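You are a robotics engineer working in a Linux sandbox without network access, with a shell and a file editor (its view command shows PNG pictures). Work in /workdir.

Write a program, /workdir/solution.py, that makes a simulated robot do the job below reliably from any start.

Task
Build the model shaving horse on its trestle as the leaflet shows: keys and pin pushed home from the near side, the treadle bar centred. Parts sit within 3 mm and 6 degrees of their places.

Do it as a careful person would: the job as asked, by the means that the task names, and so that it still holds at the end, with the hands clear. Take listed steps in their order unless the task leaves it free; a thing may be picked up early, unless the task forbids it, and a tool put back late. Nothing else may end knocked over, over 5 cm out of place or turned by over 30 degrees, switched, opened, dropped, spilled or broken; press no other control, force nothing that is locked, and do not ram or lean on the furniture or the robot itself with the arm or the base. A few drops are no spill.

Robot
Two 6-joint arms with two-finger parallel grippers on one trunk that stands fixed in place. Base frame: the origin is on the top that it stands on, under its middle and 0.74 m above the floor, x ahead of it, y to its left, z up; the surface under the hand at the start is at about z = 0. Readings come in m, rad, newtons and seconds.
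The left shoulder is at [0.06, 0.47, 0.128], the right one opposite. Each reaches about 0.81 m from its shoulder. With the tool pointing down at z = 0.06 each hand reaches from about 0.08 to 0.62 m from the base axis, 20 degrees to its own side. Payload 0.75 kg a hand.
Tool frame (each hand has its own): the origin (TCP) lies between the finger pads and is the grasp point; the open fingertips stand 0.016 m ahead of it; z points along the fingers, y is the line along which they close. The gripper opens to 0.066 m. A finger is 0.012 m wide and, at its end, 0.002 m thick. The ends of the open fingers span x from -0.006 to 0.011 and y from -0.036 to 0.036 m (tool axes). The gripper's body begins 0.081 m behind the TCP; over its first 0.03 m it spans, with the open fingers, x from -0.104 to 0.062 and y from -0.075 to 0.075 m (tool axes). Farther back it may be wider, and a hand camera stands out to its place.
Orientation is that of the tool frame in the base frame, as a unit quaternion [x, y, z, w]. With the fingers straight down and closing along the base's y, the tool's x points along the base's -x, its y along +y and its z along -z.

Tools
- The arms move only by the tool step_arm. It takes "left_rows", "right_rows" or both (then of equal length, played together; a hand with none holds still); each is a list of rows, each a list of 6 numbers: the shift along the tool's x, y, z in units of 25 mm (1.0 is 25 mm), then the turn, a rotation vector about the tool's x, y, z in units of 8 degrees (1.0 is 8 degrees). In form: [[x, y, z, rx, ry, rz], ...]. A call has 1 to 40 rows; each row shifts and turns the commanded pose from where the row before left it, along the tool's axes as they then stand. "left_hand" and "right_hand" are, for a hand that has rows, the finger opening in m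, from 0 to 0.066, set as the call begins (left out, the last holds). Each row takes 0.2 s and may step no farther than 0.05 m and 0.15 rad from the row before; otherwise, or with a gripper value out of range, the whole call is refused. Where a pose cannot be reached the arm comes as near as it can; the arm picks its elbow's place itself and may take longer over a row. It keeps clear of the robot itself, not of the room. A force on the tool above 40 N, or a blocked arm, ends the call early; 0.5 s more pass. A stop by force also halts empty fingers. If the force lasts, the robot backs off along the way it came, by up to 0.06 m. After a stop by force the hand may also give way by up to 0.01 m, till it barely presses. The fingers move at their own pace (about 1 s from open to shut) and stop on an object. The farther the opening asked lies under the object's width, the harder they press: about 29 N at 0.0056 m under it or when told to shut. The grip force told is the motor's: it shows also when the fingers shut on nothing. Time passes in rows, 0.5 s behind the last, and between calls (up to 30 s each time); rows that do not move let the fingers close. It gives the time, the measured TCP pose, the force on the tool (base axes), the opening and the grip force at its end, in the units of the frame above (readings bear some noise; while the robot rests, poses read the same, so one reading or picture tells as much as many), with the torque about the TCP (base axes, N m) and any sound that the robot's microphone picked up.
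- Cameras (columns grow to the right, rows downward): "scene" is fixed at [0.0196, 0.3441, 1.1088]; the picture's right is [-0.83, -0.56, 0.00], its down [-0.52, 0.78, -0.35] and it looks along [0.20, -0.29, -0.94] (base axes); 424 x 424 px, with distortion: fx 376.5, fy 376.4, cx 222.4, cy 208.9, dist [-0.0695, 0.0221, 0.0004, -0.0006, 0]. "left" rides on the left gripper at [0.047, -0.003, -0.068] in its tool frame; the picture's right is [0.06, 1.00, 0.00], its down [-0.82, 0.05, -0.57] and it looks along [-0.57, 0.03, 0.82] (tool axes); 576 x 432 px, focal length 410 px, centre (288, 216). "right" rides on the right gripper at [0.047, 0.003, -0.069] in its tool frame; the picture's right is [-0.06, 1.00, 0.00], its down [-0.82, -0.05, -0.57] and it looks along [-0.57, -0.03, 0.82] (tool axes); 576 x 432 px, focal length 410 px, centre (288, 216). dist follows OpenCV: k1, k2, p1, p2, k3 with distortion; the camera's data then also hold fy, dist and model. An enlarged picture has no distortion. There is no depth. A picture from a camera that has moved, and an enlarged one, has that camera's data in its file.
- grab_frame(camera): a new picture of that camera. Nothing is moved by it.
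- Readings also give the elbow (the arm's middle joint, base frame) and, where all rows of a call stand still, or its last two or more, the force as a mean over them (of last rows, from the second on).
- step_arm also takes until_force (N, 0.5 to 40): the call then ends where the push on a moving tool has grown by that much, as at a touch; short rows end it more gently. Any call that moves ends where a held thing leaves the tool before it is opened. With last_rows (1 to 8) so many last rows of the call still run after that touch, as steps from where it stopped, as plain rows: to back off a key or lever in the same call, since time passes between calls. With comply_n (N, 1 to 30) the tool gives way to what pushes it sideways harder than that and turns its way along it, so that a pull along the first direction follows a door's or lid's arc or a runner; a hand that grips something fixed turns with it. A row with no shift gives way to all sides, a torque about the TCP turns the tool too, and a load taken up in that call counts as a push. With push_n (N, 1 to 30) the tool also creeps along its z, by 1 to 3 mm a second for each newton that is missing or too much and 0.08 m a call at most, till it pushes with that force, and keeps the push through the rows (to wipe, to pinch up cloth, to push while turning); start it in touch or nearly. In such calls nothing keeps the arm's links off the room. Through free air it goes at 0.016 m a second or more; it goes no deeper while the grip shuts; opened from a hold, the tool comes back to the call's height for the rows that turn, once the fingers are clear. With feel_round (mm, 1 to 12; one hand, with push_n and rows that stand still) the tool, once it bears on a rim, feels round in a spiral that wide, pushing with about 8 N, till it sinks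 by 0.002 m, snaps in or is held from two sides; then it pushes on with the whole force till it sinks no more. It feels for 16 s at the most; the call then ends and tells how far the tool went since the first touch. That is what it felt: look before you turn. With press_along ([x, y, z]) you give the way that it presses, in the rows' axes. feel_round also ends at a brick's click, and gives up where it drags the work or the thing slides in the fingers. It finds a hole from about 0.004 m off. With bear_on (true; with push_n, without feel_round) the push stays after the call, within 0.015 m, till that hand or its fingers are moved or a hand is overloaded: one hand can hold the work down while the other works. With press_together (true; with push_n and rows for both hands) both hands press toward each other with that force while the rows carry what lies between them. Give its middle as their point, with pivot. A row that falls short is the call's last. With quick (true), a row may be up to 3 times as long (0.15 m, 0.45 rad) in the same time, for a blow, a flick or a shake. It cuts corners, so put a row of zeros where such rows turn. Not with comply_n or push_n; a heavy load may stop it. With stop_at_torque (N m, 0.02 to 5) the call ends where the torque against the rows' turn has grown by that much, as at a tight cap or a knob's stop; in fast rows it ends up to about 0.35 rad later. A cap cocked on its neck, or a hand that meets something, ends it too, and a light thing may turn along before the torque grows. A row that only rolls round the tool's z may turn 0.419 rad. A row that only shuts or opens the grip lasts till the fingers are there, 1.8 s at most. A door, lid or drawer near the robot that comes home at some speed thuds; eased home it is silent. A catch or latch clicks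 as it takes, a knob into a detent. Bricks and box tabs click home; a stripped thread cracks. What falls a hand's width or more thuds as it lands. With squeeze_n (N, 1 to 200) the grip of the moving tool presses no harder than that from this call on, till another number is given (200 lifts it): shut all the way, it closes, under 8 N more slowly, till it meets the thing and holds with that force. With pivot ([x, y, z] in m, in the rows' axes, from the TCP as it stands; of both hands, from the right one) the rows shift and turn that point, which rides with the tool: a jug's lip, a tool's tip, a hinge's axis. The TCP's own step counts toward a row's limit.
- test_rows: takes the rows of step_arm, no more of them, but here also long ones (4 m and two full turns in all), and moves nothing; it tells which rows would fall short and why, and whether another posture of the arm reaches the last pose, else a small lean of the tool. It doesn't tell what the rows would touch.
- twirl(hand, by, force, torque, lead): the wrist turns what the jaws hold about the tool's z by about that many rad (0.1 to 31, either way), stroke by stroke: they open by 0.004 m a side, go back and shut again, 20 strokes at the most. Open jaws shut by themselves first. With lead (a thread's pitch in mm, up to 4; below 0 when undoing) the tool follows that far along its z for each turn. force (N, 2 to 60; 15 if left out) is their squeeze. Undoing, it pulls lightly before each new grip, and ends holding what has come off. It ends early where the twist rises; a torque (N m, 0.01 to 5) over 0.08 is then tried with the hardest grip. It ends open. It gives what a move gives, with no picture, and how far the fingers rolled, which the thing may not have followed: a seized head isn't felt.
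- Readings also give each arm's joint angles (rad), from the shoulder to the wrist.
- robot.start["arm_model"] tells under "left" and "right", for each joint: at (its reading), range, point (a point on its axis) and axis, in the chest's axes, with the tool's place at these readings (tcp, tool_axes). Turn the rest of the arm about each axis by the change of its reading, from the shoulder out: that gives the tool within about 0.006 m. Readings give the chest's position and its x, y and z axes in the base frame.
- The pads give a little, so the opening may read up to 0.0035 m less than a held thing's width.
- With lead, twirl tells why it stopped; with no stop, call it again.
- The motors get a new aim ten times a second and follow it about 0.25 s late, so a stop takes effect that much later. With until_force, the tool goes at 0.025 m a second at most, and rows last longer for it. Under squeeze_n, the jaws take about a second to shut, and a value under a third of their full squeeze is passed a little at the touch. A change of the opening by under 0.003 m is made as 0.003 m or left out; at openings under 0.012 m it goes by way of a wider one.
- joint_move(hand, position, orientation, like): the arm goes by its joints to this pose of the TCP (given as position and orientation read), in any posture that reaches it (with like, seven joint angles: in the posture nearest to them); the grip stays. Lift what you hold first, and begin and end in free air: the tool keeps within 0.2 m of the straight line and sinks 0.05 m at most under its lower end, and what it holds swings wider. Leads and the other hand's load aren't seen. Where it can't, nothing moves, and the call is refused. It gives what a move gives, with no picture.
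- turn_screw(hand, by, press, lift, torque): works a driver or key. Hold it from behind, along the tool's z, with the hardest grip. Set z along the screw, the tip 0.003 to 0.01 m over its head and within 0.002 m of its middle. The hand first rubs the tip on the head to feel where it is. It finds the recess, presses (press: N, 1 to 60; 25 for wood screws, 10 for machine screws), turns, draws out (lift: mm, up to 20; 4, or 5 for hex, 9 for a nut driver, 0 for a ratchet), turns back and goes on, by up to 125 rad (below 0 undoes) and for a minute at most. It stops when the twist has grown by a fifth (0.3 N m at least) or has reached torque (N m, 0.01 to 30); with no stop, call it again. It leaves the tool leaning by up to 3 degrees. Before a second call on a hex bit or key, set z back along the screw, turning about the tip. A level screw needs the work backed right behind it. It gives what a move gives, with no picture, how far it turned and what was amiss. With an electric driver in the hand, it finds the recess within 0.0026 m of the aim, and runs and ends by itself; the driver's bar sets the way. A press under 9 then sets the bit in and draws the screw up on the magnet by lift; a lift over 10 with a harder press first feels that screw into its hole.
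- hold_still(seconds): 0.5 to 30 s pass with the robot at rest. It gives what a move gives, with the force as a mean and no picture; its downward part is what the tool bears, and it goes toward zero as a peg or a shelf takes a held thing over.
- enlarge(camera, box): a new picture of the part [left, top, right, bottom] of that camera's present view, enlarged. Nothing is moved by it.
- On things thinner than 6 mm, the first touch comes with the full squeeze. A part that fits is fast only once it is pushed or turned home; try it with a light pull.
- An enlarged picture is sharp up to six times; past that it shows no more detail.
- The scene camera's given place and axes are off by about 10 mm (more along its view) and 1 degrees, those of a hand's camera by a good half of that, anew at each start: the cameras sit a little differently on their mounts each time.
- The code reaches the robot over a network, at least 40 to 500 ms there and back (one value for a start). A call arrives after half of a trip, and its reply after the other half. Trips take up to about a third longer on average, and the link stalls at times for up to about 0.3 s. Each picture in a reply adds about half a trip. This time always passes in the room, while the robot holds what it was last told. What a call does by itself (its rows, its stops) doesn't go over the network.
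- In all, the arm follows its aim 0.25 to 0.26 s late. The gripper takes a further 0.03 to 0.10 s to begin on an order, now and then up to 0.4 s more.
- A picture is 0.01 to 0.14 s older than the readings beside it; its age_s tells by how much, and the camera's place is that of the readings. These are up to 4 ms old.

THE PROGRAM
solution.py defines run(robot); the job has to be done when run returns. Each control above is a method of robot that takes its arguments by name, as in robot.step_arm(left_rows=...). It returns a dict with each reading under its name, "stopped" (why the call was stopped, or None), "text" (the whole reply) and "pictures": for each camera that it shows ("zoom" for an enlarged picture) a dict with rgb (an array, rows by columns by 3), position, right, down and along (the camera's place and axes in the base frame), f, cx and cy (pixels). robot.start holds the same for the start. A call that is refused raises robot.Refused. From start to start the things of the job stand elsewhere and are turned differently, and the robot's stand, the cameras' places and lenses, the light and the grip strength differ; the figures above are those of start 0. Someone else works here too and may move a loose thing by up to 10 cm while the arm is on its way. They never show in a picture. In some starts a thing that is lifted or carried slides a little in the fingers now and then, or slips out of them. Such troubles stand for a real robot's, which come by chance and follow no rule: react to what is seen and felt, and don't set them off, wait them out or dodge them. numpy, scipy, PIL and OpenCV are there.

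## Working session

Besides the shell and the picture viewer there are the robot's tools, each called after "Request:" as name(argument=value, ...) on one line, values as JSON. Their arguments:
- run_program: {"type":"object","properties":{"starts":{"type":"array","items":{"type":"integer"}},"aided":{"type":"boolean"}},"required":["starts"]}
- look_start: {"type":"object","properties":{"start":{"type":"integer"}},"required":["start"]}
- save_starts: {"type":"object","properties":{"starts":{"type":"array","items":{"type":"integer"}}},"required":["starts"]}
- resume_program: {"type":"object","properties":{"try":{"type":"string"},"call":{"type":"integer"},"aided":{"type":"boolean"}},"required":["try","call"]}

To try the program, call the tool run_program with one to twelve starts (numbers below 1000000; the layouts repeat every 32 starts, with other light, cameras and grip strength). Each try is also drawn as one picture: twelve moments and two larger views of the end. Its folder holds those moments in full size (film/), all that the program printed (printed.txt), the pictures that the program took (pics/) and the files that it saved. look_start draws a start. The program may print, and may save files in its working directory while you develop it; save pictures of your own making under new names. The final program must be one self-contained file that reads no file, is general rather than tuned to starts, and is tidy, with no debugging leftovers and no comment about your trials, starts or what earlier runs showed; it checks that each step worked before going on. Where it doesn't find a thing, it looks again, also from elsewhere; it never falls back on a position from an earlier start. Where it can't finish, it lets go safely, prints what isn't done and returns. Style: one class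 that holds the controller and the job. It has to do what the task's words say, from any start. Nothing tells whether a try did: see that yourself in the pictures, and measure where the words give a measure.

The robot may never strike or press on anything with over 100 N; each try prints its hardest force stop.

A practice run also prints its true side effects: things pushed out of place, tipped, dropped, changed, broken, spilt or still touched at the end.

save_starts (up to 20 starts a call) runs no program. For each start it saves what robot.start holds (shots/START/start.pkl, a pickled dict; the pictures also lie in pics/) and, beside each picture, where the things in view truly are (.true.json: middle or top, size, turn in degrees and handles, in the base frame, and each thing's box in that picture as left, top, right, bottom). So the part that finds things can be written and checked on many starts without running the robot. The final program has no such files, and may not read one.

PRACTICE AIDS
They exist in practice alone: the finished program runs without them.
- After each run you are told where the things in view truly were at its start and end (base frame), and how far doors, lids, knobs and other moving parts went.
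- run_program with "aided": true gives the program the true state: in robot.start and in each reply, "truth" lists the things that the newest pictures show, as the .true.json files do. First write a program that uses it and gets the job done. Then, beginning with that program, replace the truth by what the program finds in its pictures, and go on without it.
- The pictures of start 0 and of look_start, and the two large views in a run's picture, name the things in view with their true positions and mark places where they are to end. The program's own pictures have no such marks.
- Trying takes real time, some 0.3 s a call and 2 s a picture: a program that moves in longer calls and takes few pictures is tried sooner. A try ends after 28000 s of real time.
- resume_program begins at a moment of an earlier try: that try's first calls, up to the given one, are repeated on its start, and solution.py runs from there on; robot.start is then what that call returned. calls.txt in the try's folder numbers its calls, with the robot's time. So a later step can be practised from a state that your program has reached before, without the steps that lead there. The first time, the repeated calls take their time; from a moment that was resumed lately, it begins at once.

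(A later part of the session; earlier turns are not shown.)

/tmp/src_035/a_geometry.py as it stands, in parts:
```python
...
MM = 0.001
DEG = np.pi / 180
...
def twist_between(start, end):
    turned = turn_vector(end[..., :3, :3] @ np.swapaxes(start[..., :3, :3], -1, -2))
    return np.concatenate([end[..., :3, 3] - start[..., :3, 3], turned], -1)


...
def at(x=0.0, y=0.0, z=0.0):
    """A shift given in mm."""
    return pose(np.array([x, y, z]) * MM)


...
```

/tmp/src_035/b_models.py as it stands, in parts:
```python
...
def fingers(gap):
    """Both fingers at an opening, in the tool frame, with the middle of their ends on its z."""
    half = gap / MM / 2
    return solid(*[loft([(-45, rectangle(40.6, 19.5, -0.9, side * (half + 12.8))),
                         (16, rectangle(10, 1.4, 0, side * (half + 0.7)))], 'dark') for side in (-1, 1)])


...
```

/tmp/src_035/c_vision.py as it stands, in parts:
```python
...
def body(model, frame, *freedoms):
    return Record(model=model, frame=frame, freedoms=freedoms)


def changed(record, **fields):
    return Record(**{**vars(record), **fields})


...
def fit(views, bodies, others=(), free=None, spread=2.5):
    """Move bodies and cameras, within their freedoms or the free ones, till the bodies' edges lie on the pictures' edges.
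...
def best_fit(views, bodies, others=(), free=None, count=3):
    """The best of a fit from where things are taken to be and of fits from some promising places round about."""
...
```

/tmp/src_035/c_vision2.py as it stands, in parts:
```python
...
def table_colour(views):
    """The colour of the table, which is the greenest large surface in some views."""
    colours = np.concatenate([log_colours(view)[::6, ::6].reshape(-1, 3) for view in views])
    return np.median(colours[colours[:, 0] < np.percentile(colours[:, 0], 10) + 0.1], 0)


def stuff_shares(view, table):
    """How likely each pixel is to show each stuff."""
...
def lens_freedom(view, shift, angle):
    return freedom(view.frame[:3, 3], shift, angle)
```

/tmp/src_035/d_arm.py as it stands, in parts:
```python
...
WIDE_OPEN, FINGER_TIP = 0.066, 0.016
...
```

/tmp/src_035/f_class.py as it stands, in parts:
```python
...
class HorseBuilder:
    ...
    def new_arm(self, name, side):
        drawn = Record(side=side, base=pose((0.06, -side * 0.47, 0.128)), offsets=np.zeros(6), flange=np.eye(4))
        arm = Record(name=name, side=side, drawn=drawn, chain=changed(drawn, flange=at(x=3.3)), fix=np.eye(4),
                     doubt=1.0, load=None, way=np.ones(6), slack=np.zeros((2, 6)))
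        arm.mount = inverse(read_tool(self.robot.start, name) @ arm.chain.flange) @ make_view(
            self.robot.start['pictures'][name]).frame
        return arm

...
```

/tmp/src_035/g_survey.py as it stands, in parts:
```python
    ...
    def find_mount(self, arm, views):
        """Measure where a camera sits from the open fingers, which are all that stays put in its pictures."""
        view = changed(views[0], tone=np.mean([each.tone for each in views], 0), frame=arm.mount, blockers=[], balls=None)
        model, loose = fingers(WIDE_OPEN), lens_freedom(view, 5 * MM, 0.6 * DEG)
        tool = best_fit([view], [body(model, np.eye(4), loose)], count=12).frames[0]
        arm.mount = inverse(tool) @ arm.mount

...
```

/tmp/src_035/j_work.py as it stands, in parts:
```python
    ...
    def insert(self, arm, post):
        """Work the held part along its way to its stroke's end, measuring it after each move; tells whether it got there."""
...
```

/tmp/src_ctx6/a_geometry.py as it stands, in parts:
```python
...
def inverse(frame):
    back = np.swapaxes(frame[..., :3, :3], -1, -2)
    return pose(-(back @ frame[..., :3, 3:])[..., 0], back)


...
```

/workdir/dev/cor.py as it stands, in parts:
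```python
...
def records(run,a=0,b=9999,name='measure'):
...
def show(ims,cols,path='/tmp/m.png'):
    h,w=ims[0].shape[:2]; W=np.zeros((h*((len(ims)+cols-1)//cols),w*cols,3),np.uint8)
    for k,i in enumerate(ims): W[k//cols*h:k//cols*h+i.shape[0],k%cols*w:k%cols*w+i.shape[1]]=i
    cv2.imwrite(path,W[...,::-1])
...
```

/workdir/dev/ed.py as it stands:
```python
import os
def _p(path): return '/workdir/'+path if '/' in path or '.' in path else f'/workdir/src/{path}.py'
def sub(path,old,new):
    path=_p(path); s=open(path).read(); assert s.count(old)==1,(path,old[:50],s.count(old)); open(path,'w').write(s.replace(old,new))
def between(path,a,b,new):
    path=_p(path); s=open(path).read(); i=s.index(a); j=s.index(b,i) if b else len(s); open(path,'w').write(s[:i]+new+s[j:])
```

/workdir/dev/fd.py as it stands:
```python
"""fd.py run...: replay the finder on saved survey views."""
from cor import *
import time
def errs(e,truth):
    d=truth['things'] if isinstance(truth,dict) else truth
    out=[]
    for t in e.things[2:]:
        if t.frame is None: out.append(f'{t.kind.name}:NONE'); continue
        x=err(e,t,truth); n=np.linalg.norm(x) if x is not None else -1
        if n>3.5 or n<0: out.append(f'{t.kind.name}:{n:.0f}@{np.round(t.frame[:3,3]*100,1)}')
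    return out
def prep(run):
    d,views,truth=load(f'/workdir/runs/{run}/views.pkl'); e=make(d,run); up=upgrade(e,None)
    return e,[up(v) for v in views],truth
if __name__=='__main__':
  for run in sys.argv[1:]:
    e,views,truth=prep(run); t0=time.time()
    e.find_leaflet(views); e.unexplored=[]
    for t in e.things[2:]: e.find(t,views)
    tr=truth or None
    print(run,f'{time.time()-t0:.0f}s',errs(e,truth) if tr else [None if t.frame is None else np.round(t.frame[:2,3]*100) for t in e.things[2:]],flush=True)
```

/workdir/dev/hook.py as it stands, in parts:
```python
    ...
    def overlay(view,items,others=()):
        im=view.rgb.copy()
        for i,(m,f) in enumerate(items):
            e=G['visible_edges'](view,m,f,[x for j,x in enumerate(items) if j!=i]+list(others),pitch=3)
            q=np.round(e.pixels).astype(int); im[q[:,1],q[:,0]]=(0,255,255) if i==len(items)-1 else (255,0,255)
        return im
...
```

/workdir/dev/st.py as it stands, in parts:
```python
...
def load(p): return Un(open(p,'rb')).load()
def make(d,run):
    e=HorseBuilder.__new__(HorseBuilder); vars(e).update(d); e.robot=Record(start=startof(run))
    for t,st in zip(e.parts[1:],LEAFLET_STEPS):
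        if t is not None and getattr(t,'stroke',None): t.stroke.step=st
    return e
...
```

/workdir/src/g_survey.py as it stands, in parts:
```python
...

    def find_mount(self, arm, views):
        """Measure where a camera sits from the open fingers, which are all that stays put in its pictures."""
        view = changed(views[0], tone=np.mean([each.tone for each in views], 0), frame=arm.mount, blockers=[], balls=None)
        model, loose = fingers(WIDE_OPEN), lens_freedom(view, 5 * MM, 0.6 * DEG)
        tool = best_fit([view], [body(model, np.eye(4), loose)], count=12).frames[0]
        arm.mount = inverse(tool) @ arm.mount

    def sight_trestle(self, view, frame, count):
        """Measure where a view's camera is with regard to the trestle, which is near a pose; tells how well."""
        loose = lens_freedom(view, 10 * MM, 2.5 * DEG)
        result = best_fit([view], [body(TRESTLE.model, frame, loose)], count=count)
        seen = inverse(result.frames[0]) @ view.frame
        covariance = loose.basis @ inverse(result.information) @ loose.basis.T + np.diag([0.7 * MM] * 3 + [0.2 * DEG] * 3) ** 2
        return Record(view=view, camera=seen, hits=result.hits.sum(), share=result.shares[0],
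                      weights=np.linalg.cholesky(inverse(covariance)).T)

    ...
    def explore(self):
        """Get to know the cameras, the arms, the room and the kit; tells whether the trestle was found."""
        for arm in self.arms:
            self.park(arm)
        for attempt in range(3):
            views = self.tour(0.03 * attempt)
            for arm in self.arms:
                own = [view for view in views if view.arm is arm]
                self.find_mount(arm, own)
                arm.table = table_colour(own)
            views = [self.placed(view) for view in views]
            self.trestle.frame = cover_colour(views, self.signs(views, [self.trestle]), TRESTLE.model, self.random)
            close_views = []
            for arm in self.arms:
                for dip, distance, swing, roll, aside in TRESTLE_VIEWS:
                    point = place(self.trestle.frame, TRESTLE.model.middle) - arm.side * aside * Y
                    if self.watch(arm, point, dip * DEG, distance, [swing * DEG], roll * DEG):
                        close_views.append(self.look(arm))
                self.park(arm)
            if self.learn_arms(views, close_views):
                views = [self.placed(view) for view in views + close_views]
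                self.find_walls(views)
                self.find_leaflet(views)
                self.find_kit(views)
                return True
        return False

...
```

View /workdir/runs/035_start103/film.png

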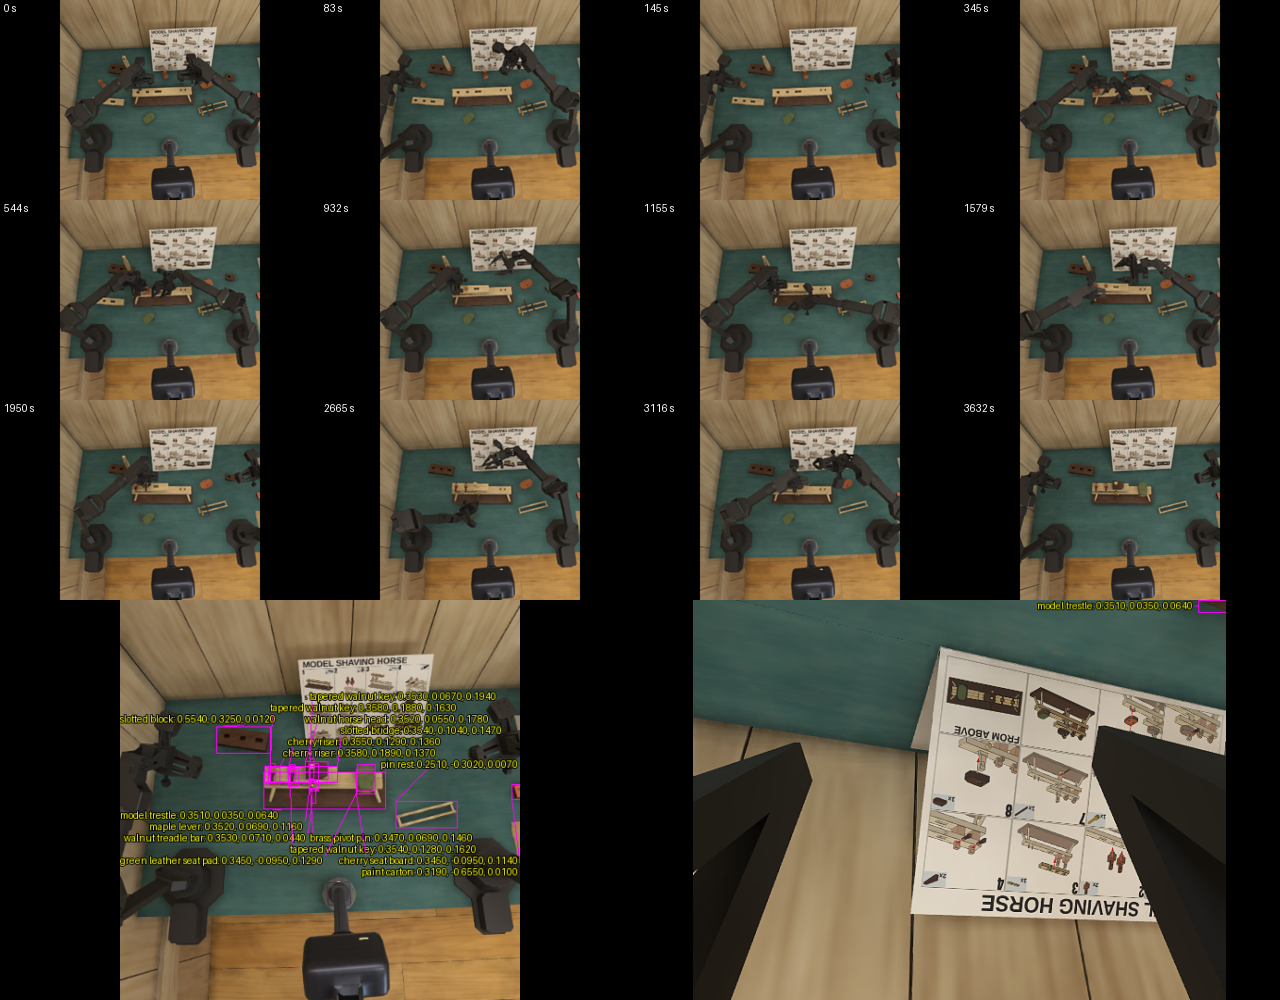

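```bash
cd /workdir; ./ins 035 '' 12; tail -n 3 runs/035_*/log.txt | cut -c1-200
```

```text
102 riser L 119 +92 True 40(2.7|1.6) 17(2.8|2.1) 18(0.6|1.2) 16(1.5|1.2) 19(1.8|1.3) 15(1.6|1.0) 18(1.3|1.1) 15(0.6|0.9) 8(0.6|1.0) 1(0.4|1.2)
102 riser L 248 +42 True 40(1.1|0.8) 16(1.0|0.1) 16(0.1|0.9) 10(0.7|0.9) 1(0.7|0.3)
102 bridge L 323 +158 True 63(6.5|1.4) 47(1.0|1.5) 48(2.5|0.6) 48(2.4|2.6) 49(2.1|1.0) 47(1.6|3.5) ..6.. 49(5.4|1.4) 47(1.5|3.0) 39(0.8|1.0) 21(0.6|0.5) 3(0.6|1.8) 0(0.7|1.7)
103 riser L 118 +76 True 37(0.8|1.8) 19(2.0|0.8) 15(1.5|1.2) 18(1.0|0.7) 16(1.2|1.0) 17(1.6|0.2) 16(0.8|1.1) 10(0.4|0.4) 1(0.1|0.8)
103 riser L 232 +26 True 37(2.6|1.6) 15(0.5|0.4) 8(0.6|0.6) 1(0.9|1.2)
103 bridge L 289 +170 True 65(2.3|1.2) 45(2.3|1.4) 44(2.4|1.6) 45(1.7|0.2) 45(1.4|1.6) 44(3.1|1.9) ..11.. 45(2.6|1.9) 45(1.7|1.0) 38(1.0|0.9) 28(0.9|1.7) 14(0.7|1.1) 2(0.9|1.8)
103 key L 533 +68 False 51(7.2|3.9) 40(1.6|2.7) 41(5.7|4.7) 39(3.0|4.9) 38(2.1|6.2) 38(0.3|5.4) 32(2.2|4.4)
103 key L 608 +101 False 52(5.4|5.4) 39(1.0|5.7) 36(3.0|4.2) 40(4.6|6.1) 38(3.9|6.2) 39(1.8|6.4) 39(1.3|4.9) 37(2.2|5.6) 40(0.8|4.7) 31(1.8|5.7) 23(2.7|4.5)
103 key L 809 +90 True 55(3.4|1.7) 36(1.1|1.8) 38(1.5|2.5) 38(2.1|1.6) 37(1.6|2.3) 36(2.6|2.1) ..2.. 37(0.4|2.6) 32(1.6|1.9) 23(0.3|1.8) 15(0.8|1.4) 6(0.3|1.0) 2(0.6|1.4)
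103 key L 978 +42 True 51(7.0|2.0) 38(1.2|1.4) 37(1.0|2.3) 38(0.4|1.9) 30(0.2|2.1) 20(1.0|1.4) 10(1.1|1.6) 2(1.3|2.0)
103 lever L 1071 +84 True 158(2.2|1.3) 141(0.9|1.4) 142(1.7|2.3) 140(3.0|2.3) 142(1.7|3.4) 141(1.1|2.9) ..4.. 68(0.8|1.5) 51(1.1|1.6) 35(1.0|1.7) 19(0.4|0.8) 4(0.2|1.8) -0(0.5|1.3)
103 pin R 1186 +53 True 67(8.1|0.5) 56(1.6|0.1) 57(1.2|0.9) 57(0.3|0.3) 50(0.7|1.1) 42(0.6|0.8) 33(0.2|1.3) 25(0.1|0.9) 16(0.1|0.9) 7(0.3|1.0) 1(0.4|0.2)
103 treadle bar R 1272 +44 True 81(6.0|1.7) 68(0.9|1.7) 68(3.0|0.7) 70(0.3|1.7) 61(2.3|4.5) 52(3.0|3.7) 46(1.3|3.6) 40(0.5|3.3)
103 treadle bar L 1343 +23 True 40(2.0|1.6) 34(0.8|2.0) 26(0.5|2.0) 23(3.8|2.3) W 19(2.8|2.5) 14(0.4|1.5) 10(1.1|1.6)
103 treadle bar L 1428 +12 True 11(1.7|2.4) 4(2.5|3.1) -0(1.1|2.9)
103 head R 1503 +91 True 67(1.5|2.8) 50(2.8|3.7) 51(3.4|4.1) 50(2.6|3.8) 51(0.5|2.8) 48(1.5|3.2) 52(1.8|3.1) 49(0.6|2.8) 40(0.9|3.0) 24(0.9|2.5) 10(0.8|2.2) 0(0.6|2.6)
103 key L 1626 +41 True 48(7.8|2.0) 37(0.4|1.8) 31(0.5|1.1) 22(0.6|1.0) 15(0.2|1.2) 7(4.3|2.9) 5(1.1|3.0) 4(1.5|3.0) W 3(0.3|2.2) 4(0.8|1.8) 3(0.7|2.0)
103 seat R 1720 +21 True 41(1.4|0.4) 23(0.0|0.2) 14(0.1|1.0) 1(0.4|0.8)
103 pad R 1774 +84 True 28(1.1|1.9) 8(1.1|2.8) 10(6.2|3.1) 6(4.9|1.5) 10(5.3|3.7) 7(3.2|1.3) 10(3.9|3.8) 0(0.4|1.0) 0(0.2|0.9)
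106 riser L 120 +27 True 38(4.8|3.0) 20(0.0|1.7) 7(0.1|1.8) 1(0.0|1.4)
106 riser L 185 +32 True 36(4.1|0.7) 15(1.9|1.8) 18(0.6|1.3) 8(1.1|1.3) 0(0.6|1.3)
106 bridge L 250 +75 True 65(0.8|2.1) 46(7.5|7.1) 45(6.0|0.6) 46(4.8|4.4) 45(5.0|0.7) 44(0.9|2.5) 37(0.7|1.7) 25(1.7|1.6) 9(0.0|1.1) 0(0.6|0.7)
106 key L 390 +154 True 51(3.5|1.3) 39(2.1|2.5) 39(1.5|2.8) 35(1.7|3.4) 37(2.3|4.5) 37(2.2|3.4) ..8.. 38(1.6|3.0) 32(1.5|1.1) 23(0.3|1.8) 13(0.4|1.5) 8(0.5|1.6) 2(1.0|1.5)
106 key L 656 +83 True 50(9.5|2.5) 37(0.8|2.8) 38(0.7|2.5) 36(1.5|3.0) 39(1.4|2.8) 37(0.3|2.5) ..1.. 38(0.4|2.2) 32(2.1|0.8) 22(0.1|1.3) 12(0.6|1.1) 3(0.6|1.3) 2(0.5|0.4)
106 lever L 889 +66 False 157(14.6|1.1) 140(0.9|0.9) 142(1.9|0.5) 140(1.6|0.8) 145(3.0|1.1) 142(0.7|1.8)
106 lever L 961 +5 False 
133 riser L 114 +49 True 39(0.6|1.9) 18(2.1|0.2) 17(1.4|1.5) 15(0.4|0.4) 11(0.3|1.2) 1(0.3|1.0)
133 riser L 199 +48 True 37(0.9|2.1) 18(1.0|0.7) 15(1.2|1.5) 18(0.9|1.4) 10(1.3|1.2) 1(1.3|1.1)
133 bridge L 278 +152 True 65(1.1|1.1) 47(1.0|0.8) 47(1.6|1.7) 48(2.2|0.8) 47(2.0|2.2) 48(1.7|0.7) ..5.. 47(1.8|0.6) 49(0.4|1.6) 39(0.9|0.3) 23(0.7|1.3) 7(1.1|2.2) 1(1.5|2.5)
133 key L 502 +72 True 54(8.1|0.4) 42(6.1|5.2) 36(3.4|1.2) 36(1.2|1.5) 37(0.4|1.8) 32(0.4|1.6) 22(0.7|0.7) 14(0.5|1.4) 5(0.4|0.6) 2(0.3|0.3)
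133 key L 658 +57 True 52(10.7|1.2) 38(1.5|0.4) 37(1.1|1.0) 36(0.6|1.0) 32(0.7|0.4) 23(0.2|0.6) 15(0.7|0.5) 8(0.1|0.8) 3(0.3|0.9) 2(0.4|0.9)
133 lever L 808 +51 True 154(4.9|0.5) 141(0.7|0.5) 130(0.1|1.4) 114(1.2|1.3) 100(2.0|1.1) 88(0.7|1.3) ..1.. 59(0.8|0.4) 43(0.9|0.4) 28(0.9|0.4) 16(0.8|0.9) 3(1.0|0.3) -0(0.2|0.4)
133 pin R 892 +61 True 67(2.4|0.4) 57(1.1|0.3) 57(1.2|1.1) 57(0.6|0.4) 51(0.8|0.3) 42(0.2|0.2) 35(0.5|0.6) 24(0.4|0.4) 15(0.4|0.7) 8(0.2|0.6) -0(0.9|0.9)
133 treadle bar R 987 +56 True 79(7.0|6.0) 72(5.6|2.5) 68(4.4|1.4) 68(0.2|3.1) 62(3.3|2.5) 56(1.8|2.4) 50(1.3|2.2) 41(1.4|2.5)
133 treadle bar L 1071 +20 True 40(2.6|0.1) 32(0.7|0.5) 24(0.5|1.3) 16(0.3|1.3) 5(0.9|0.6) -1(1.2|1.2)
133 head R 1206 +133 True 66(0.9|2.0) 50(1.7|3.7) 52(3.6|2.6) 51(1.6|3.3) 52(1.5|2.5) 50(2.2|3.5) ..4.. 44(1.0|2.8) W 37(0.7|2.7) 25(0.5|2.7) 5(0.9|2.6) 0(0.1|1.9)
==> runs/035_start102/log.txt <==
[611 714s]  === checkpoint 611 key
[611 714s] stopped
[611 714s] END

==> runs/035_start103/log.txt <==
[1925 2110s] - progress  depth 0.8 off [0.1 0.  0. ] ang [0.5 0.3 0.6] ERR [ 0.  -0.9  0.1] 
[1925 2110s] - check  pad:built@[34.8 -9.5 12.2] depth 0.8 
[1927 2111s] END

==> runs/035_start106/log.txt <==
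[987 1119s]  === checkpoint 987 lever
[987 1119s] stopped
[987 1119s] END

==> runs/035_start133/log.txt <==
[1376 1412s]  === checkpoint 1376 key
[1376 1412s] stopped
[1376 1412s] END
```

```bash
cd /workdir; W=170 ./lg 035_start102 485 560; echo; W=170 ./lg 035_start133 1340 1376
```

```text
485 glide L by [-1. 0.7 40.] left [-0.9 -0.2 -2.7][0.4 0.5 -0.1] 
485 < release 
487 find_depth #66 sh 0.71 [168. 286.] depth 3.1 
487 depth 3.1 off [-0.6 0.8 0.] ang [1.5 5.1 0.5] ERR [-1.9 2.1 -1.4] 
487 check bridge:built@[40.3 11.4 13.5] depth 3.1 
487 < build (194s)
487 > build 4
488 === checkpoint 488 key
488 plan key:loose@[40.1 -44.3 0.4] R cost 5.4 at [0. -23.7 12.9] z [-0. 0. -1.] w 8 relay 
488 plan key:loose@[16.4 -31.3 0.5] R cost 5.5 at [0. -25.4 12.6] z [-0.2 0. -1.] w 8 relay 
488 plan key:loose@[44.7 -23. 0.5] R cost 17.5 at [-0. -16.2 18.8] z [0. 0.1 -1.] w 9 relay 
488 > inspect key:loose@[40.1 -44.3 0.4]
493 locate #67 sh 0.50 col 0.34 m 25 d [0.2 0.4 -0.][0.1 0. -4.6] arm [-0.2 -0.4 0.3][-0.4 -0.1 0.5] 
493 locate #68 sh 0.73 col 0.48 m 51 d [1.5 0.2 -0.1][1.5 3.2 -3.4] arm [-1.5 -0.2 2.6][-0.2 -0.2 0.4] 
493 < inspect 
493 plan key:loose@[40.2 -44.3 0.4] R cost 17.4 at [-0.1 -21.8 19.1] z [-0.2 0.1 -1.] w 8 relay 
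493 > pick R key:loose@[40.2 -44.3 0.4]
496 locate #69 sh 0.71 col 0.72 m 47 d [-0.1 -0.8 -0.1][2.8 0.8 5.3] arm [0.1 0.8 2.1][-0.3 -0.1 -0.6] 
498 approach R left [-0.4 -0.2 0.3][-0. 0.3 -0.2] 
499 glide R by [-4.2 2.8 -19.1] left [-2.4 0. -8.8][0. 0.4 0.2] 
500 locate #70 sh 0.79 col 0.85 m 62 d [0.7 -0.9 -0.3][0.4 3. -0.4] arm [-0. 0.1 0.6][-0. -0. 0.] 
502 STOP stopped in row 6 (right hand): the force on the tool passed its limit at 40 N (the readings are from after the stop); the commanded pose is now the Ad one
502 approach False R left [-3.3 0.5 -13.7][-0.1 1. 0.7] 
504 glide R by [8.9 -6.5 38.4] left [-2.3 1.3 -0.5][0.3 0.9 -0.3] 
504 < pick False (6s)
514 find_trestle #71 sh 0.84 [40.2 3.7] -89.1 (7s)
515 === checkpoint 515 key
515 plan key:loose@[40.3 -44.4 0.4] R cost 7.8 at [0. -12.3 12.9] z [-0. 0. -1.] w 8 relay 
515 plan key:loose@[16.4 -31.3 0.5] R cost 5.4 at [0. -23.7 12.9] z [-0. 0. -1.] w 8 relay 
515 plan key:loose@[44.7 -23. 0.5] R cost 17.5 at [-0. -16.2 18.8] z [0. 0.1 -1.] w 9 relay 
515 > inspect key:loose@[16.4 -31.3 0.5]
518 locate #72 sh 0.89 col 0.93 m 85 d [0.2 0.2 0.][-0. 0. 0.2] arm [-0.2 -0.2 -1.8][-0.1 0.1 -0.] 
518 locate #73 sh 0.63 col 0.78 m 40 d [0.7 0.4 0.][-0.5 -0.3 -0.1] arm [-0.7 -0.4 -0.6][-0.1 0.2 0.1] 
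518 < inspect 
518 plan key:loose@[16.4 -31.3 0.5] R cost 5.4 at [0. -23.7 12.9] z [-0. 0. -1.] w 8 relay 
518 > pick R key:loose@[16.4 -31.3 0.5]
521 locate #74 sh 0.76 col 0.90 m 59 d [0.3 0.1 0.][0. 0.1 -0.1] arm [-0.3 -0.1 -0.8][-0.2 -0.4 0.] 
523 approach R left [-0.5 0. 0.1][-0.2 0.3 0.] 
524 STOP stopped in row 5 (right hand): the force on the tool passed its limit at 43 N (the readings are from after the stop); the commanded pose is now the Ad one
524 glide False R by [-1.4 0.2 -19.8] left [0.5 -0.2 -4.7][0. -0.2 -0.] 
526 glide R by [2.1 -0.4 39.9] left [-3.4 -3. -2.9][-0.6 0.8 -0.2] 
526 < pick False 
536 find_trestle #75 sh 0.84 [40.2 3.7] -89.3 (7s)
537 === checkpoint 537 key
537 plan key:loose@[40.3 -44.4 0.4] R cost 7.8 at [0. -12.3 12.9] z [-0. 0. -1.] w 8 relay 
537 plan key:loose@[16.4 -31.3 0.5] R cost 5.4 at [0. -23.7 12.9] z [-0. 0. -1.] w 8 relay 
537 plan key:loose@[44.7 -23. 0.5] R cost 17.5 at [-0. -16.2 18.8] z [0. 0.1 -1.] w 9 relay 
537 > inspect key:loose@[16.4 -31.3 0.5]
540 locate #76 sh 0.89 col 0.94 m 86 d [-0.1 -0. 0.1][-0. 0. 0.2] arm [0.1 0. -1.8][-0.1 0. -0.] 
540 locate #77 sh 0.64 col 0.78 m 42 d [0.4 0.2 0.][-0.1 -0.2 -0.] arm [-0.4 -0.2 -0.8][-0.1 0.2 0.] 
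540 < inspect 
540 plan key:loose@[16.4 -31.3 0.5] R cost 5.4 at [0. -25.4 12.6] z [-0.2 0. -1.] w 8 relay 
540 > pick R key:loose@[16.4 -31.3 0.5]
543 locate #78 sh 0.76 col 0.85 m 57 d [0. 0.2 0.][0. 0.1 -0.] arm [-0. -0.2 -0.7][-0. -0.4 0.] 
545 approach R left [-2.2 0.2 0.8][-0.1 0. 0.5] 
547 approach R left [-0.6 0.9 -1.1][0. 0.3 0.1] 
548 glide R by [-4.2 1. -20.8] left [-0.5 -0.8 -4.4][-0.2 -0.2 -0.3] 
549 locate #79 sh 0.74 col 0.68 m 56 d [0.1 -0.1 0.][-0. 0.1 0.1] arm [-0. 0. -0.][0. -0. -0.] 
551 STOP stopped in row 2 (right hand): the force on the tool passed its limit at 52 N (the readings are from after the stop); the commanded pose is now the Ad one
551 approach False R left [-1.1 -0.7 -9.5][-0.4 -0. -0.1] 
553 glide R by [7.2 -0.5 39.3] left [-1.8 0.2 -2.2][0.2 0.1 0.6] 
553 < pick False (8s)

1343 glide R by [-0.2 -15.1 37.] left [2.8 -0.3 -2.4][-0. -0.1 -0.1] 
1343 < release 
1345 find_depth #225 sh 0.82 [184. 257.] depth -0.2 
1345 depth -0.2 off [-0.1 0.2 -0.] ang [0.7 0.5 -0.4] ERR [-1.1 2.2 -1.] 
1345 check head:built@[31.4 0.5 16.7] depth -0.2 
1345 < build (200s)
1345 > build 10
1346 === checkpoint 1346 key
1346 > inspect key:loose@[21. -42.1 0.5]
1351 locate #226 sh 0.85 col 0.59 m 74 d [-1.2 -0.5 0.1][6.8 -1.6 -5.2] arm [1.2 0.5 -3.7][-0.8 0.3 0.6] 
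1351 locate #227 sh 0.47 col 0.37 m 25 d [0. 0.3 0.][0. 0. -0.8] arm [-0. -0.3 -0.7][-0.2 0. 0.1] 
1351 < inspect 
1351 plan key:loose@[20.9 -42.2 0.5] R cost 17.7 at [0. -14.6 14.8] z [-0. -0.3 -1.] w 8 relay 
1351 > pick R key:loose@[20.9 -42.2 0.5]
1354 locate #228 sh 0.69 col 0.70 m 45 d [0.4 -0.1 0.][2.2 0.5 4.4] arm [-0.4 0.1 -0.1][-0.2 -0. -0.5] 
1356 approach R left [-0. -0.9 -1.6][-0.2 0.3 0.9] 
1358 approach R left [-0.4 0.2 0.1][-0.2 0.3 0.6] 
1359 glide R by [-0.3 -4.4 -19.4] left [-0.6 -0. -0.6][-0.3 0.2 -0.1] 
1360 locate #229 sh 0.75 col 0.70 m 56 d [0.1 0.2 -0.1][8.4 -0.9 -0.7] arm [-0. -0. 0.2][-0.1 0. 0.] 
1362 TEXT right hand out of reach, approached as far as the arm can: row 2 (row 2: the arm would meet the robot's body; short by 0.009 m and 0.035 rad)
1363 REFUSED joint_move it found no way there; nothing moved
1363 approach False R left [1.2 -2.1 -3.5][2.1 -0.8 -0.1] 
1365 glide R by [0.2 6.3 39.5] left [0. -13.2 -10.1][0.5 -0. -0.4] 
1365 < pick False (7s)
1375 find_trestle #230 sh 0.79 [31.5 -1.5] -89.5 (7s)
1376 === checkpoint 1376 key
1376 stopped
1376 END
```

```bash
cd /workdir; ./ov 035_start102 3 67 68 69 70 78 79
```

```text
(no output)
```

View /tmp/m.png

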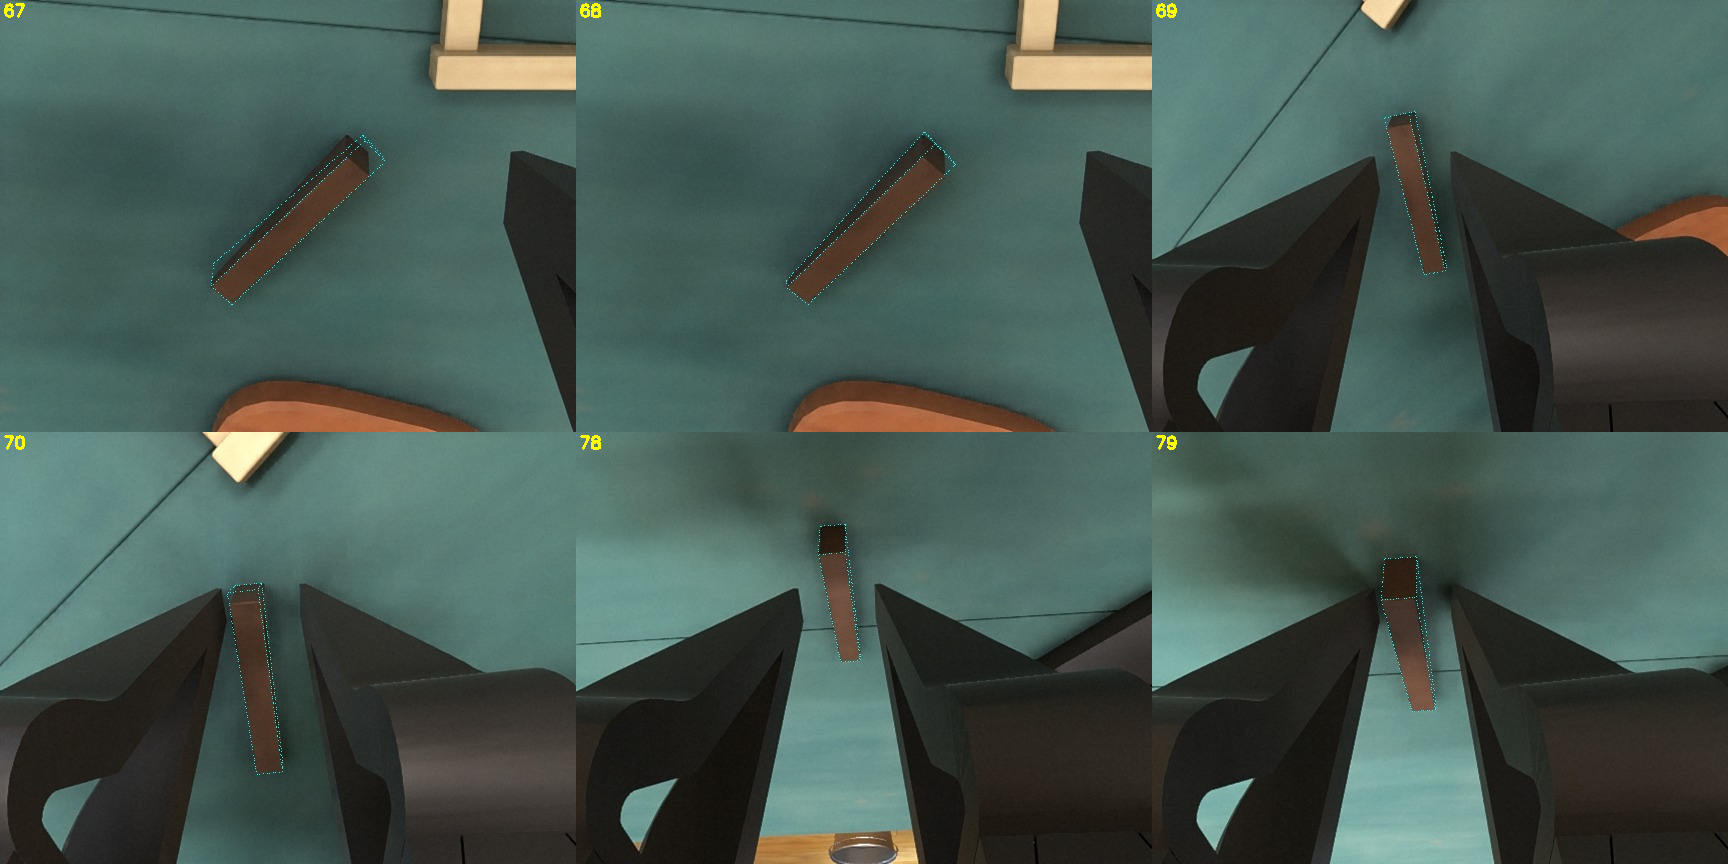

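```bash
cd /workdir/dev; cat > /tmp/t3.py <<'E'
import sys; sys.path.insert(0,'/workdir/dev')
from fd import *
import glob
for run in sorted(glob.glob('/workdir/runs/03[45]_*')):
    run=os.path.basename(run); d,views,truth=load(f'/workdir/runs/{run}/views.pkl'); e=make(d,run)
    for a in e.arms:
        n=e.new_arm(a.name,a.side); t=twist_between(n.mount,a.mount); f=twist_between(at(x=3.3),a.chain.flange); b=twist_between(a.drawn.base,a.chain.base)
        print(run,a.name,'mount',t[:3]/MM,t[3:]/DEG,'flange',f[:3]/MM,f[3:]/DEG,'base',b[:3]/MM)
e,views,truth=prep('035_start102')
ims=[]
for a in e.arms:
    v=[v for v in views if v.arm is a][0]; ims.append(overlay(v,[(fingers(WIDE_OPEN),v.tool)]) if not setattr(v,'blockers',[]) else 0)
for n,e,args,truth in records('035_start102',549,549,'locate'):
    v=args[1]; b=v.blockers; v.blockers=[]; ims.append(overlay(v,[b[1]]))
show([cv2.resize(i,None,fx=1.2,fy=1.2) for i in ims],3)
E
timeout 400 python3 /tmp/t3.py
```

```text
034_start101 left mount [4.53 0.54 3.93] [-0.26 -0.11 -0.13] flange [ 0.03 -0.18  0.05] [-0.16 -0.32 -1.01] base [0.15 0.79 1.01]
034_start101 right mount [ 4.15  4.03 -5.91] [-0.26 -0.12 -0.48] flange [ 0.21  0.08 -0.45] [ 0.04  0.28 -1.18] base [-0.15 -0.79  1.53]
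034_start104 left mount [-2.11 -1.92  2.02] [ 0.5  -0.17 -0.46] flange [ 0.26 -0.24 -0.38] [-0.19  0.08  0.52] base [0.04 0.87 1.67]
034_start104 right mount [1.13 1.38 2.45] [-0.19 -0.15 -0.23] flange [ 0.8   0.09 -1.13] [ 0.11  0.24 -1.94] base [-0.04 -0.87  1.79]
034_start96 left mount [-2.32 -0.    7.41] [ 0.12 -0.39  0.  ] flange [-0.1  -0.17  0.09] [ 0.02  0.02 -1.77] base [-0.22  1.55  1.03]
034_start96 right mount [2.81 0.26 1.42] [0.06 0.11 0.18] flange [-0.16  0.17  0.36] [0.07 0.08 0.83] base [ 0.22 -1.55  0.92]
034_start98 left mount [ 3.61 -3.09 -2.7 ] [-0.29 -0.05 -0.11] flange [ 0.29 -0.47 -0.54] [-0.52 -0.07  1.17] base [0.11 1.08 1.96]
034_start98 right mount [-0.69 -1.21  2.22] [ 0.28 -0.14  0.19] flange [ 0.38  0.22 -1.21] [ 0.04  0.25 -1.25] base [-0.11 -1.08  1.81]
035_start102 left mount [ 8.44 -2.64 -0.37] [0.06 0.2  0.46] flange [ 0.43 -0.12 -0.25] [ 0.16 -0.19 -1.46] base [0.01 1.3  3.02]
035_start102 right mount [ 4.67 10.9  -1.58] [-1.11  0.23  1.15] flange [  4.96  -2.06 -12.07] [0.71 0.48 0.1 ] base [-0.01 -1.3   2.66]
035_start103 left mount [ 4.25 -0.84  0.33] [ 0.22  0.18 -0.08] flange [0.   0.01 0.57] [-0.14  0.06  1.56] base [-0.18  1.93  2.42]
035_start103 right mount [-4.03  2.77  7.29] [-0.32 -0.11 -0.09] flange [ 0.41  0.1  -0.6 ] [-0.03  0.48 -1.26] base [ 0.18 -1.93  1.81]
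035_start106 left mount [ 4.35  3.12 -2.02] [-0.37 -0.16 -0.01] flange [ 0.1  -0.02  0.06] [ 0.08 -0.35 -0.16] base [0.32 2.27 0.28]
035_start106 right mount [ 2.7  -4.08 -1.45] [-0.26  0.04  0.83] flange [ 0.51  0.18 -0.8 ] [-0.08  0.07  2.42] base [-0.32 -2.27  1.56]
035_start133 left mount [-6.61  0.87  9.1 ] [-0.22  0.04 -0.15] flange [-0.13 -0.49  0.01] [-0.18  0.79 -0.97] base [0.13 0.78 1.56]
035_start133 right mount [-0.72  1.46  3.94] [ 0.08 -0.03  0.01] flange [ 0.49  0.4  -0.16] [ 0.49  0.2  -0.96] base [-0.13 -0.78  1.39]
```

View /tmp/m.png

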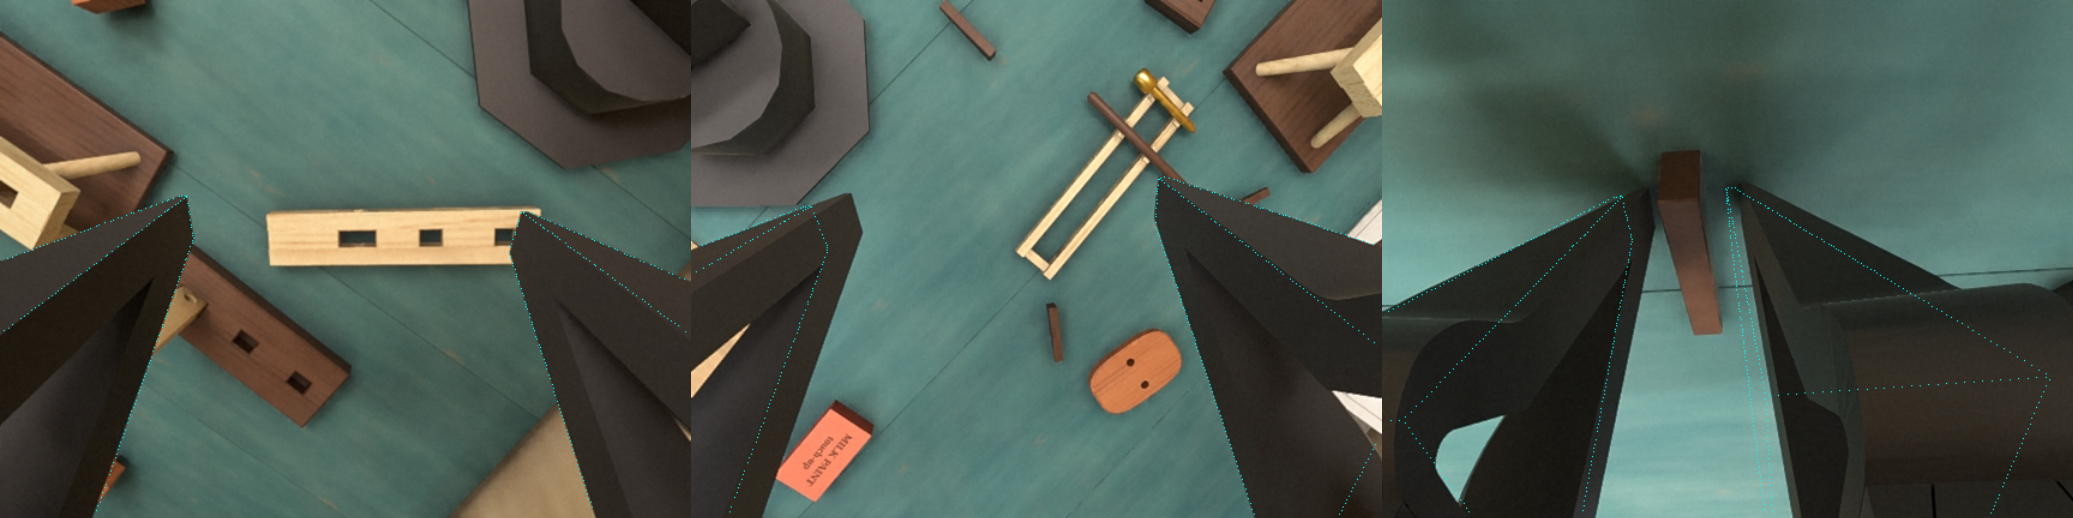

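```bash
cd /workdir; python3 - <<'E'
import sys; sys.path.insert(0,'/workdir/dev')
from ed import *
between('g_survey',"    def find_mount(","    def sight_trestle",'''    def find_mount(self, arm, views):
        """Measure where a camera sits from the open fingers: they stay put in its pictures, and never show the table."""
        view = changed(views[0], tone=np.mean([each.tone for each in views], 0), frame=arm.mount, blockers=[], balls=None)
        behind = np.max([stuff_shares(each, arm.table)['table'] for each in views], 0)
        shadow = changed(view, tone=cv2.merge([2 * cv2.GaussianBlur(behind, (0, 0), 1)] * 3))
        hand = [body(fingers(WIDE_OPEN), np.eye(4), lens_freedom(view, 5 * MM, 0.6 * DEG))]
        best_fit([shadow], hand, count=12)
        arm.mount = inverse(fit([view], hand).frames[0]) @ arm.mount

''')
sub('g_survey',"""                self.find_mount(arm, own)
                arm.table = table_colour(own)
""","""                arm.table = table_colour(own)
                self.find_mount(arm, own)
""")
E
cd dev; cat > /tmp/t3.py <<'E'
import sys; sys.path.insert(0,'/workdir/dev')
from fd import *
import glob
ims=[]
for run in sorted(glob.glob('/workdir/runs/03[345]_*')):
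    run=os.path.basename(run); e,views,truth=prep(run)
    for a in e.arms:
        old=a.mount; a.mount=e.new_arm(a.name,a.side).mount; own=[v for v in views[:12 if run>'035' else 10] if v.arm is a and v.frame[2,2]<-0.8]
        m0=a.mount; e.find_mount(a,own); t=twist_between(old,a.mount)
        print(run,a.name,len(own),t[:3]/MM,t[3:]/DEG,twist_between(m0,a.mount)[:3]/MM)
        behind = np.max([stuff_shares(each, a.table)['table'] for each in own], 0)
        v=changed(own[0],rgb=np.uint8(np.dstack([behind]*3)*200),frame=a.mount,blockers=[],balls=None)
        ims.append(cv2.resize(overlay(v,[(fingers(WIDE_OPEN),np.eye(4))]),None,fx=.5,fy=.5,interpolation=cv2.INTER_AREA))
show(ims,6)
E
timeout 550 python3 /tmp/t3.py
```

```text
033_start101 left 5 [-0.2   0.36 -0.37] [0.15 0.23 0.14] [4.53 0.54 3.92]
033_start101 right 5 [-0.05  0.8  -0.41] [0.33 0.09 0.24] [ 4.17  4.17 -5.93]
033_start96 left 5 [-0.33 -0.04 -0.31] [-0.02  0.33 -0.01] [-2.34  0.01  7.37]
033_start96 right 5 [ 0.   -0.1  -0.16] [-0.04  0.03 -0.04] [2.81 0.25 1.42]
033_start97 left 5 [-0.15 -0.01 -0.17] [ 0.01  0.16 -0.02] [-9.75  0.89  8.22]
033_start97 right 5 [ 0.14  0.18 -0.11] [ 0.09 -0.08  0.05] [ 3.7   2.85 -5.92]
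033_start98 left 5 [ 0.    0.32 -0.24] [0.15 0.04 0.11] [ 3.6  -3.09 -2.7 ]
033_start98 right 5 [-0.08 -0.19 -0.24] [-0.09  0.11 -0.07] [-0.69 -1.22  2.21]
034_start101 left 5 [-0.    0.01 -0.01] [0. 0. 0.] [4.53 0.55 3.92]
034_start101 right 5 [0.02 0.07 0.  ] [ 0.03 -0.01  0.02] [ 4.17  4.09 -5.91]
034_start104 left 5 [-0.01  0.01 -0.01] [0.   0.01 0.  ] [-2.12 -1.91  2.  ]
034_start104 right 5 [-0.01 -0.   -0.01] [-0.    0.01 -0.  ] [1.13 1.37 2.44]
034_start96 left 5 [-0.02  0.01 -0.03] [-0.    0.03  0.01] [-2.34  0.    7.37]
034_start96 right 5 [-0.  0. -0.] [-0.  0.  0.] [2.81 0.26 1.42]
034_start98 left 5 [-0.   -0.   -0.01] [-0.  0.  0.] [ 3.61 -3.09 -2.71]
034_start98 right 5 [ 0. -0. -0.] [-0. -0. -0.] [-0.69 -1.22  2.22]
035_start102 left 6 [ 0. -0. -0.] [ 0. -0. -0.] [ 8.44 -2.64 -0.37]
035_start102 right 6 [ 1.62 -1.36 -4.16] [ 0.07  0.06 -0.58] [ 6.3   9.53 -5.74]
035_start103 left 6 [-0.  0. -0.] [0. 0. 0.] [ 4.25 -0.84  0.33]
035_start103 right 6 [ 0. -0. -0.] [-0. -0. -0.] [-4.03  2.77  7.28]
035_start106 left 6 [-0.  0. -0.] [0. 0. 0.] [ 4.35  3.12 -2.02]
035_start106 right 6 [-0. -0. -0.] [-0.  0. -0.] [ 2.7  -4.09 -1.45]
035_start133 left 6 [-0.  0. -0.] [0. 0. 0.] [-6.61  0.87  9.09]
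035_start133 right 6 [-0.  0. -0.] [-0.  0.  0.] [-0.73  1.46  3.94]
```

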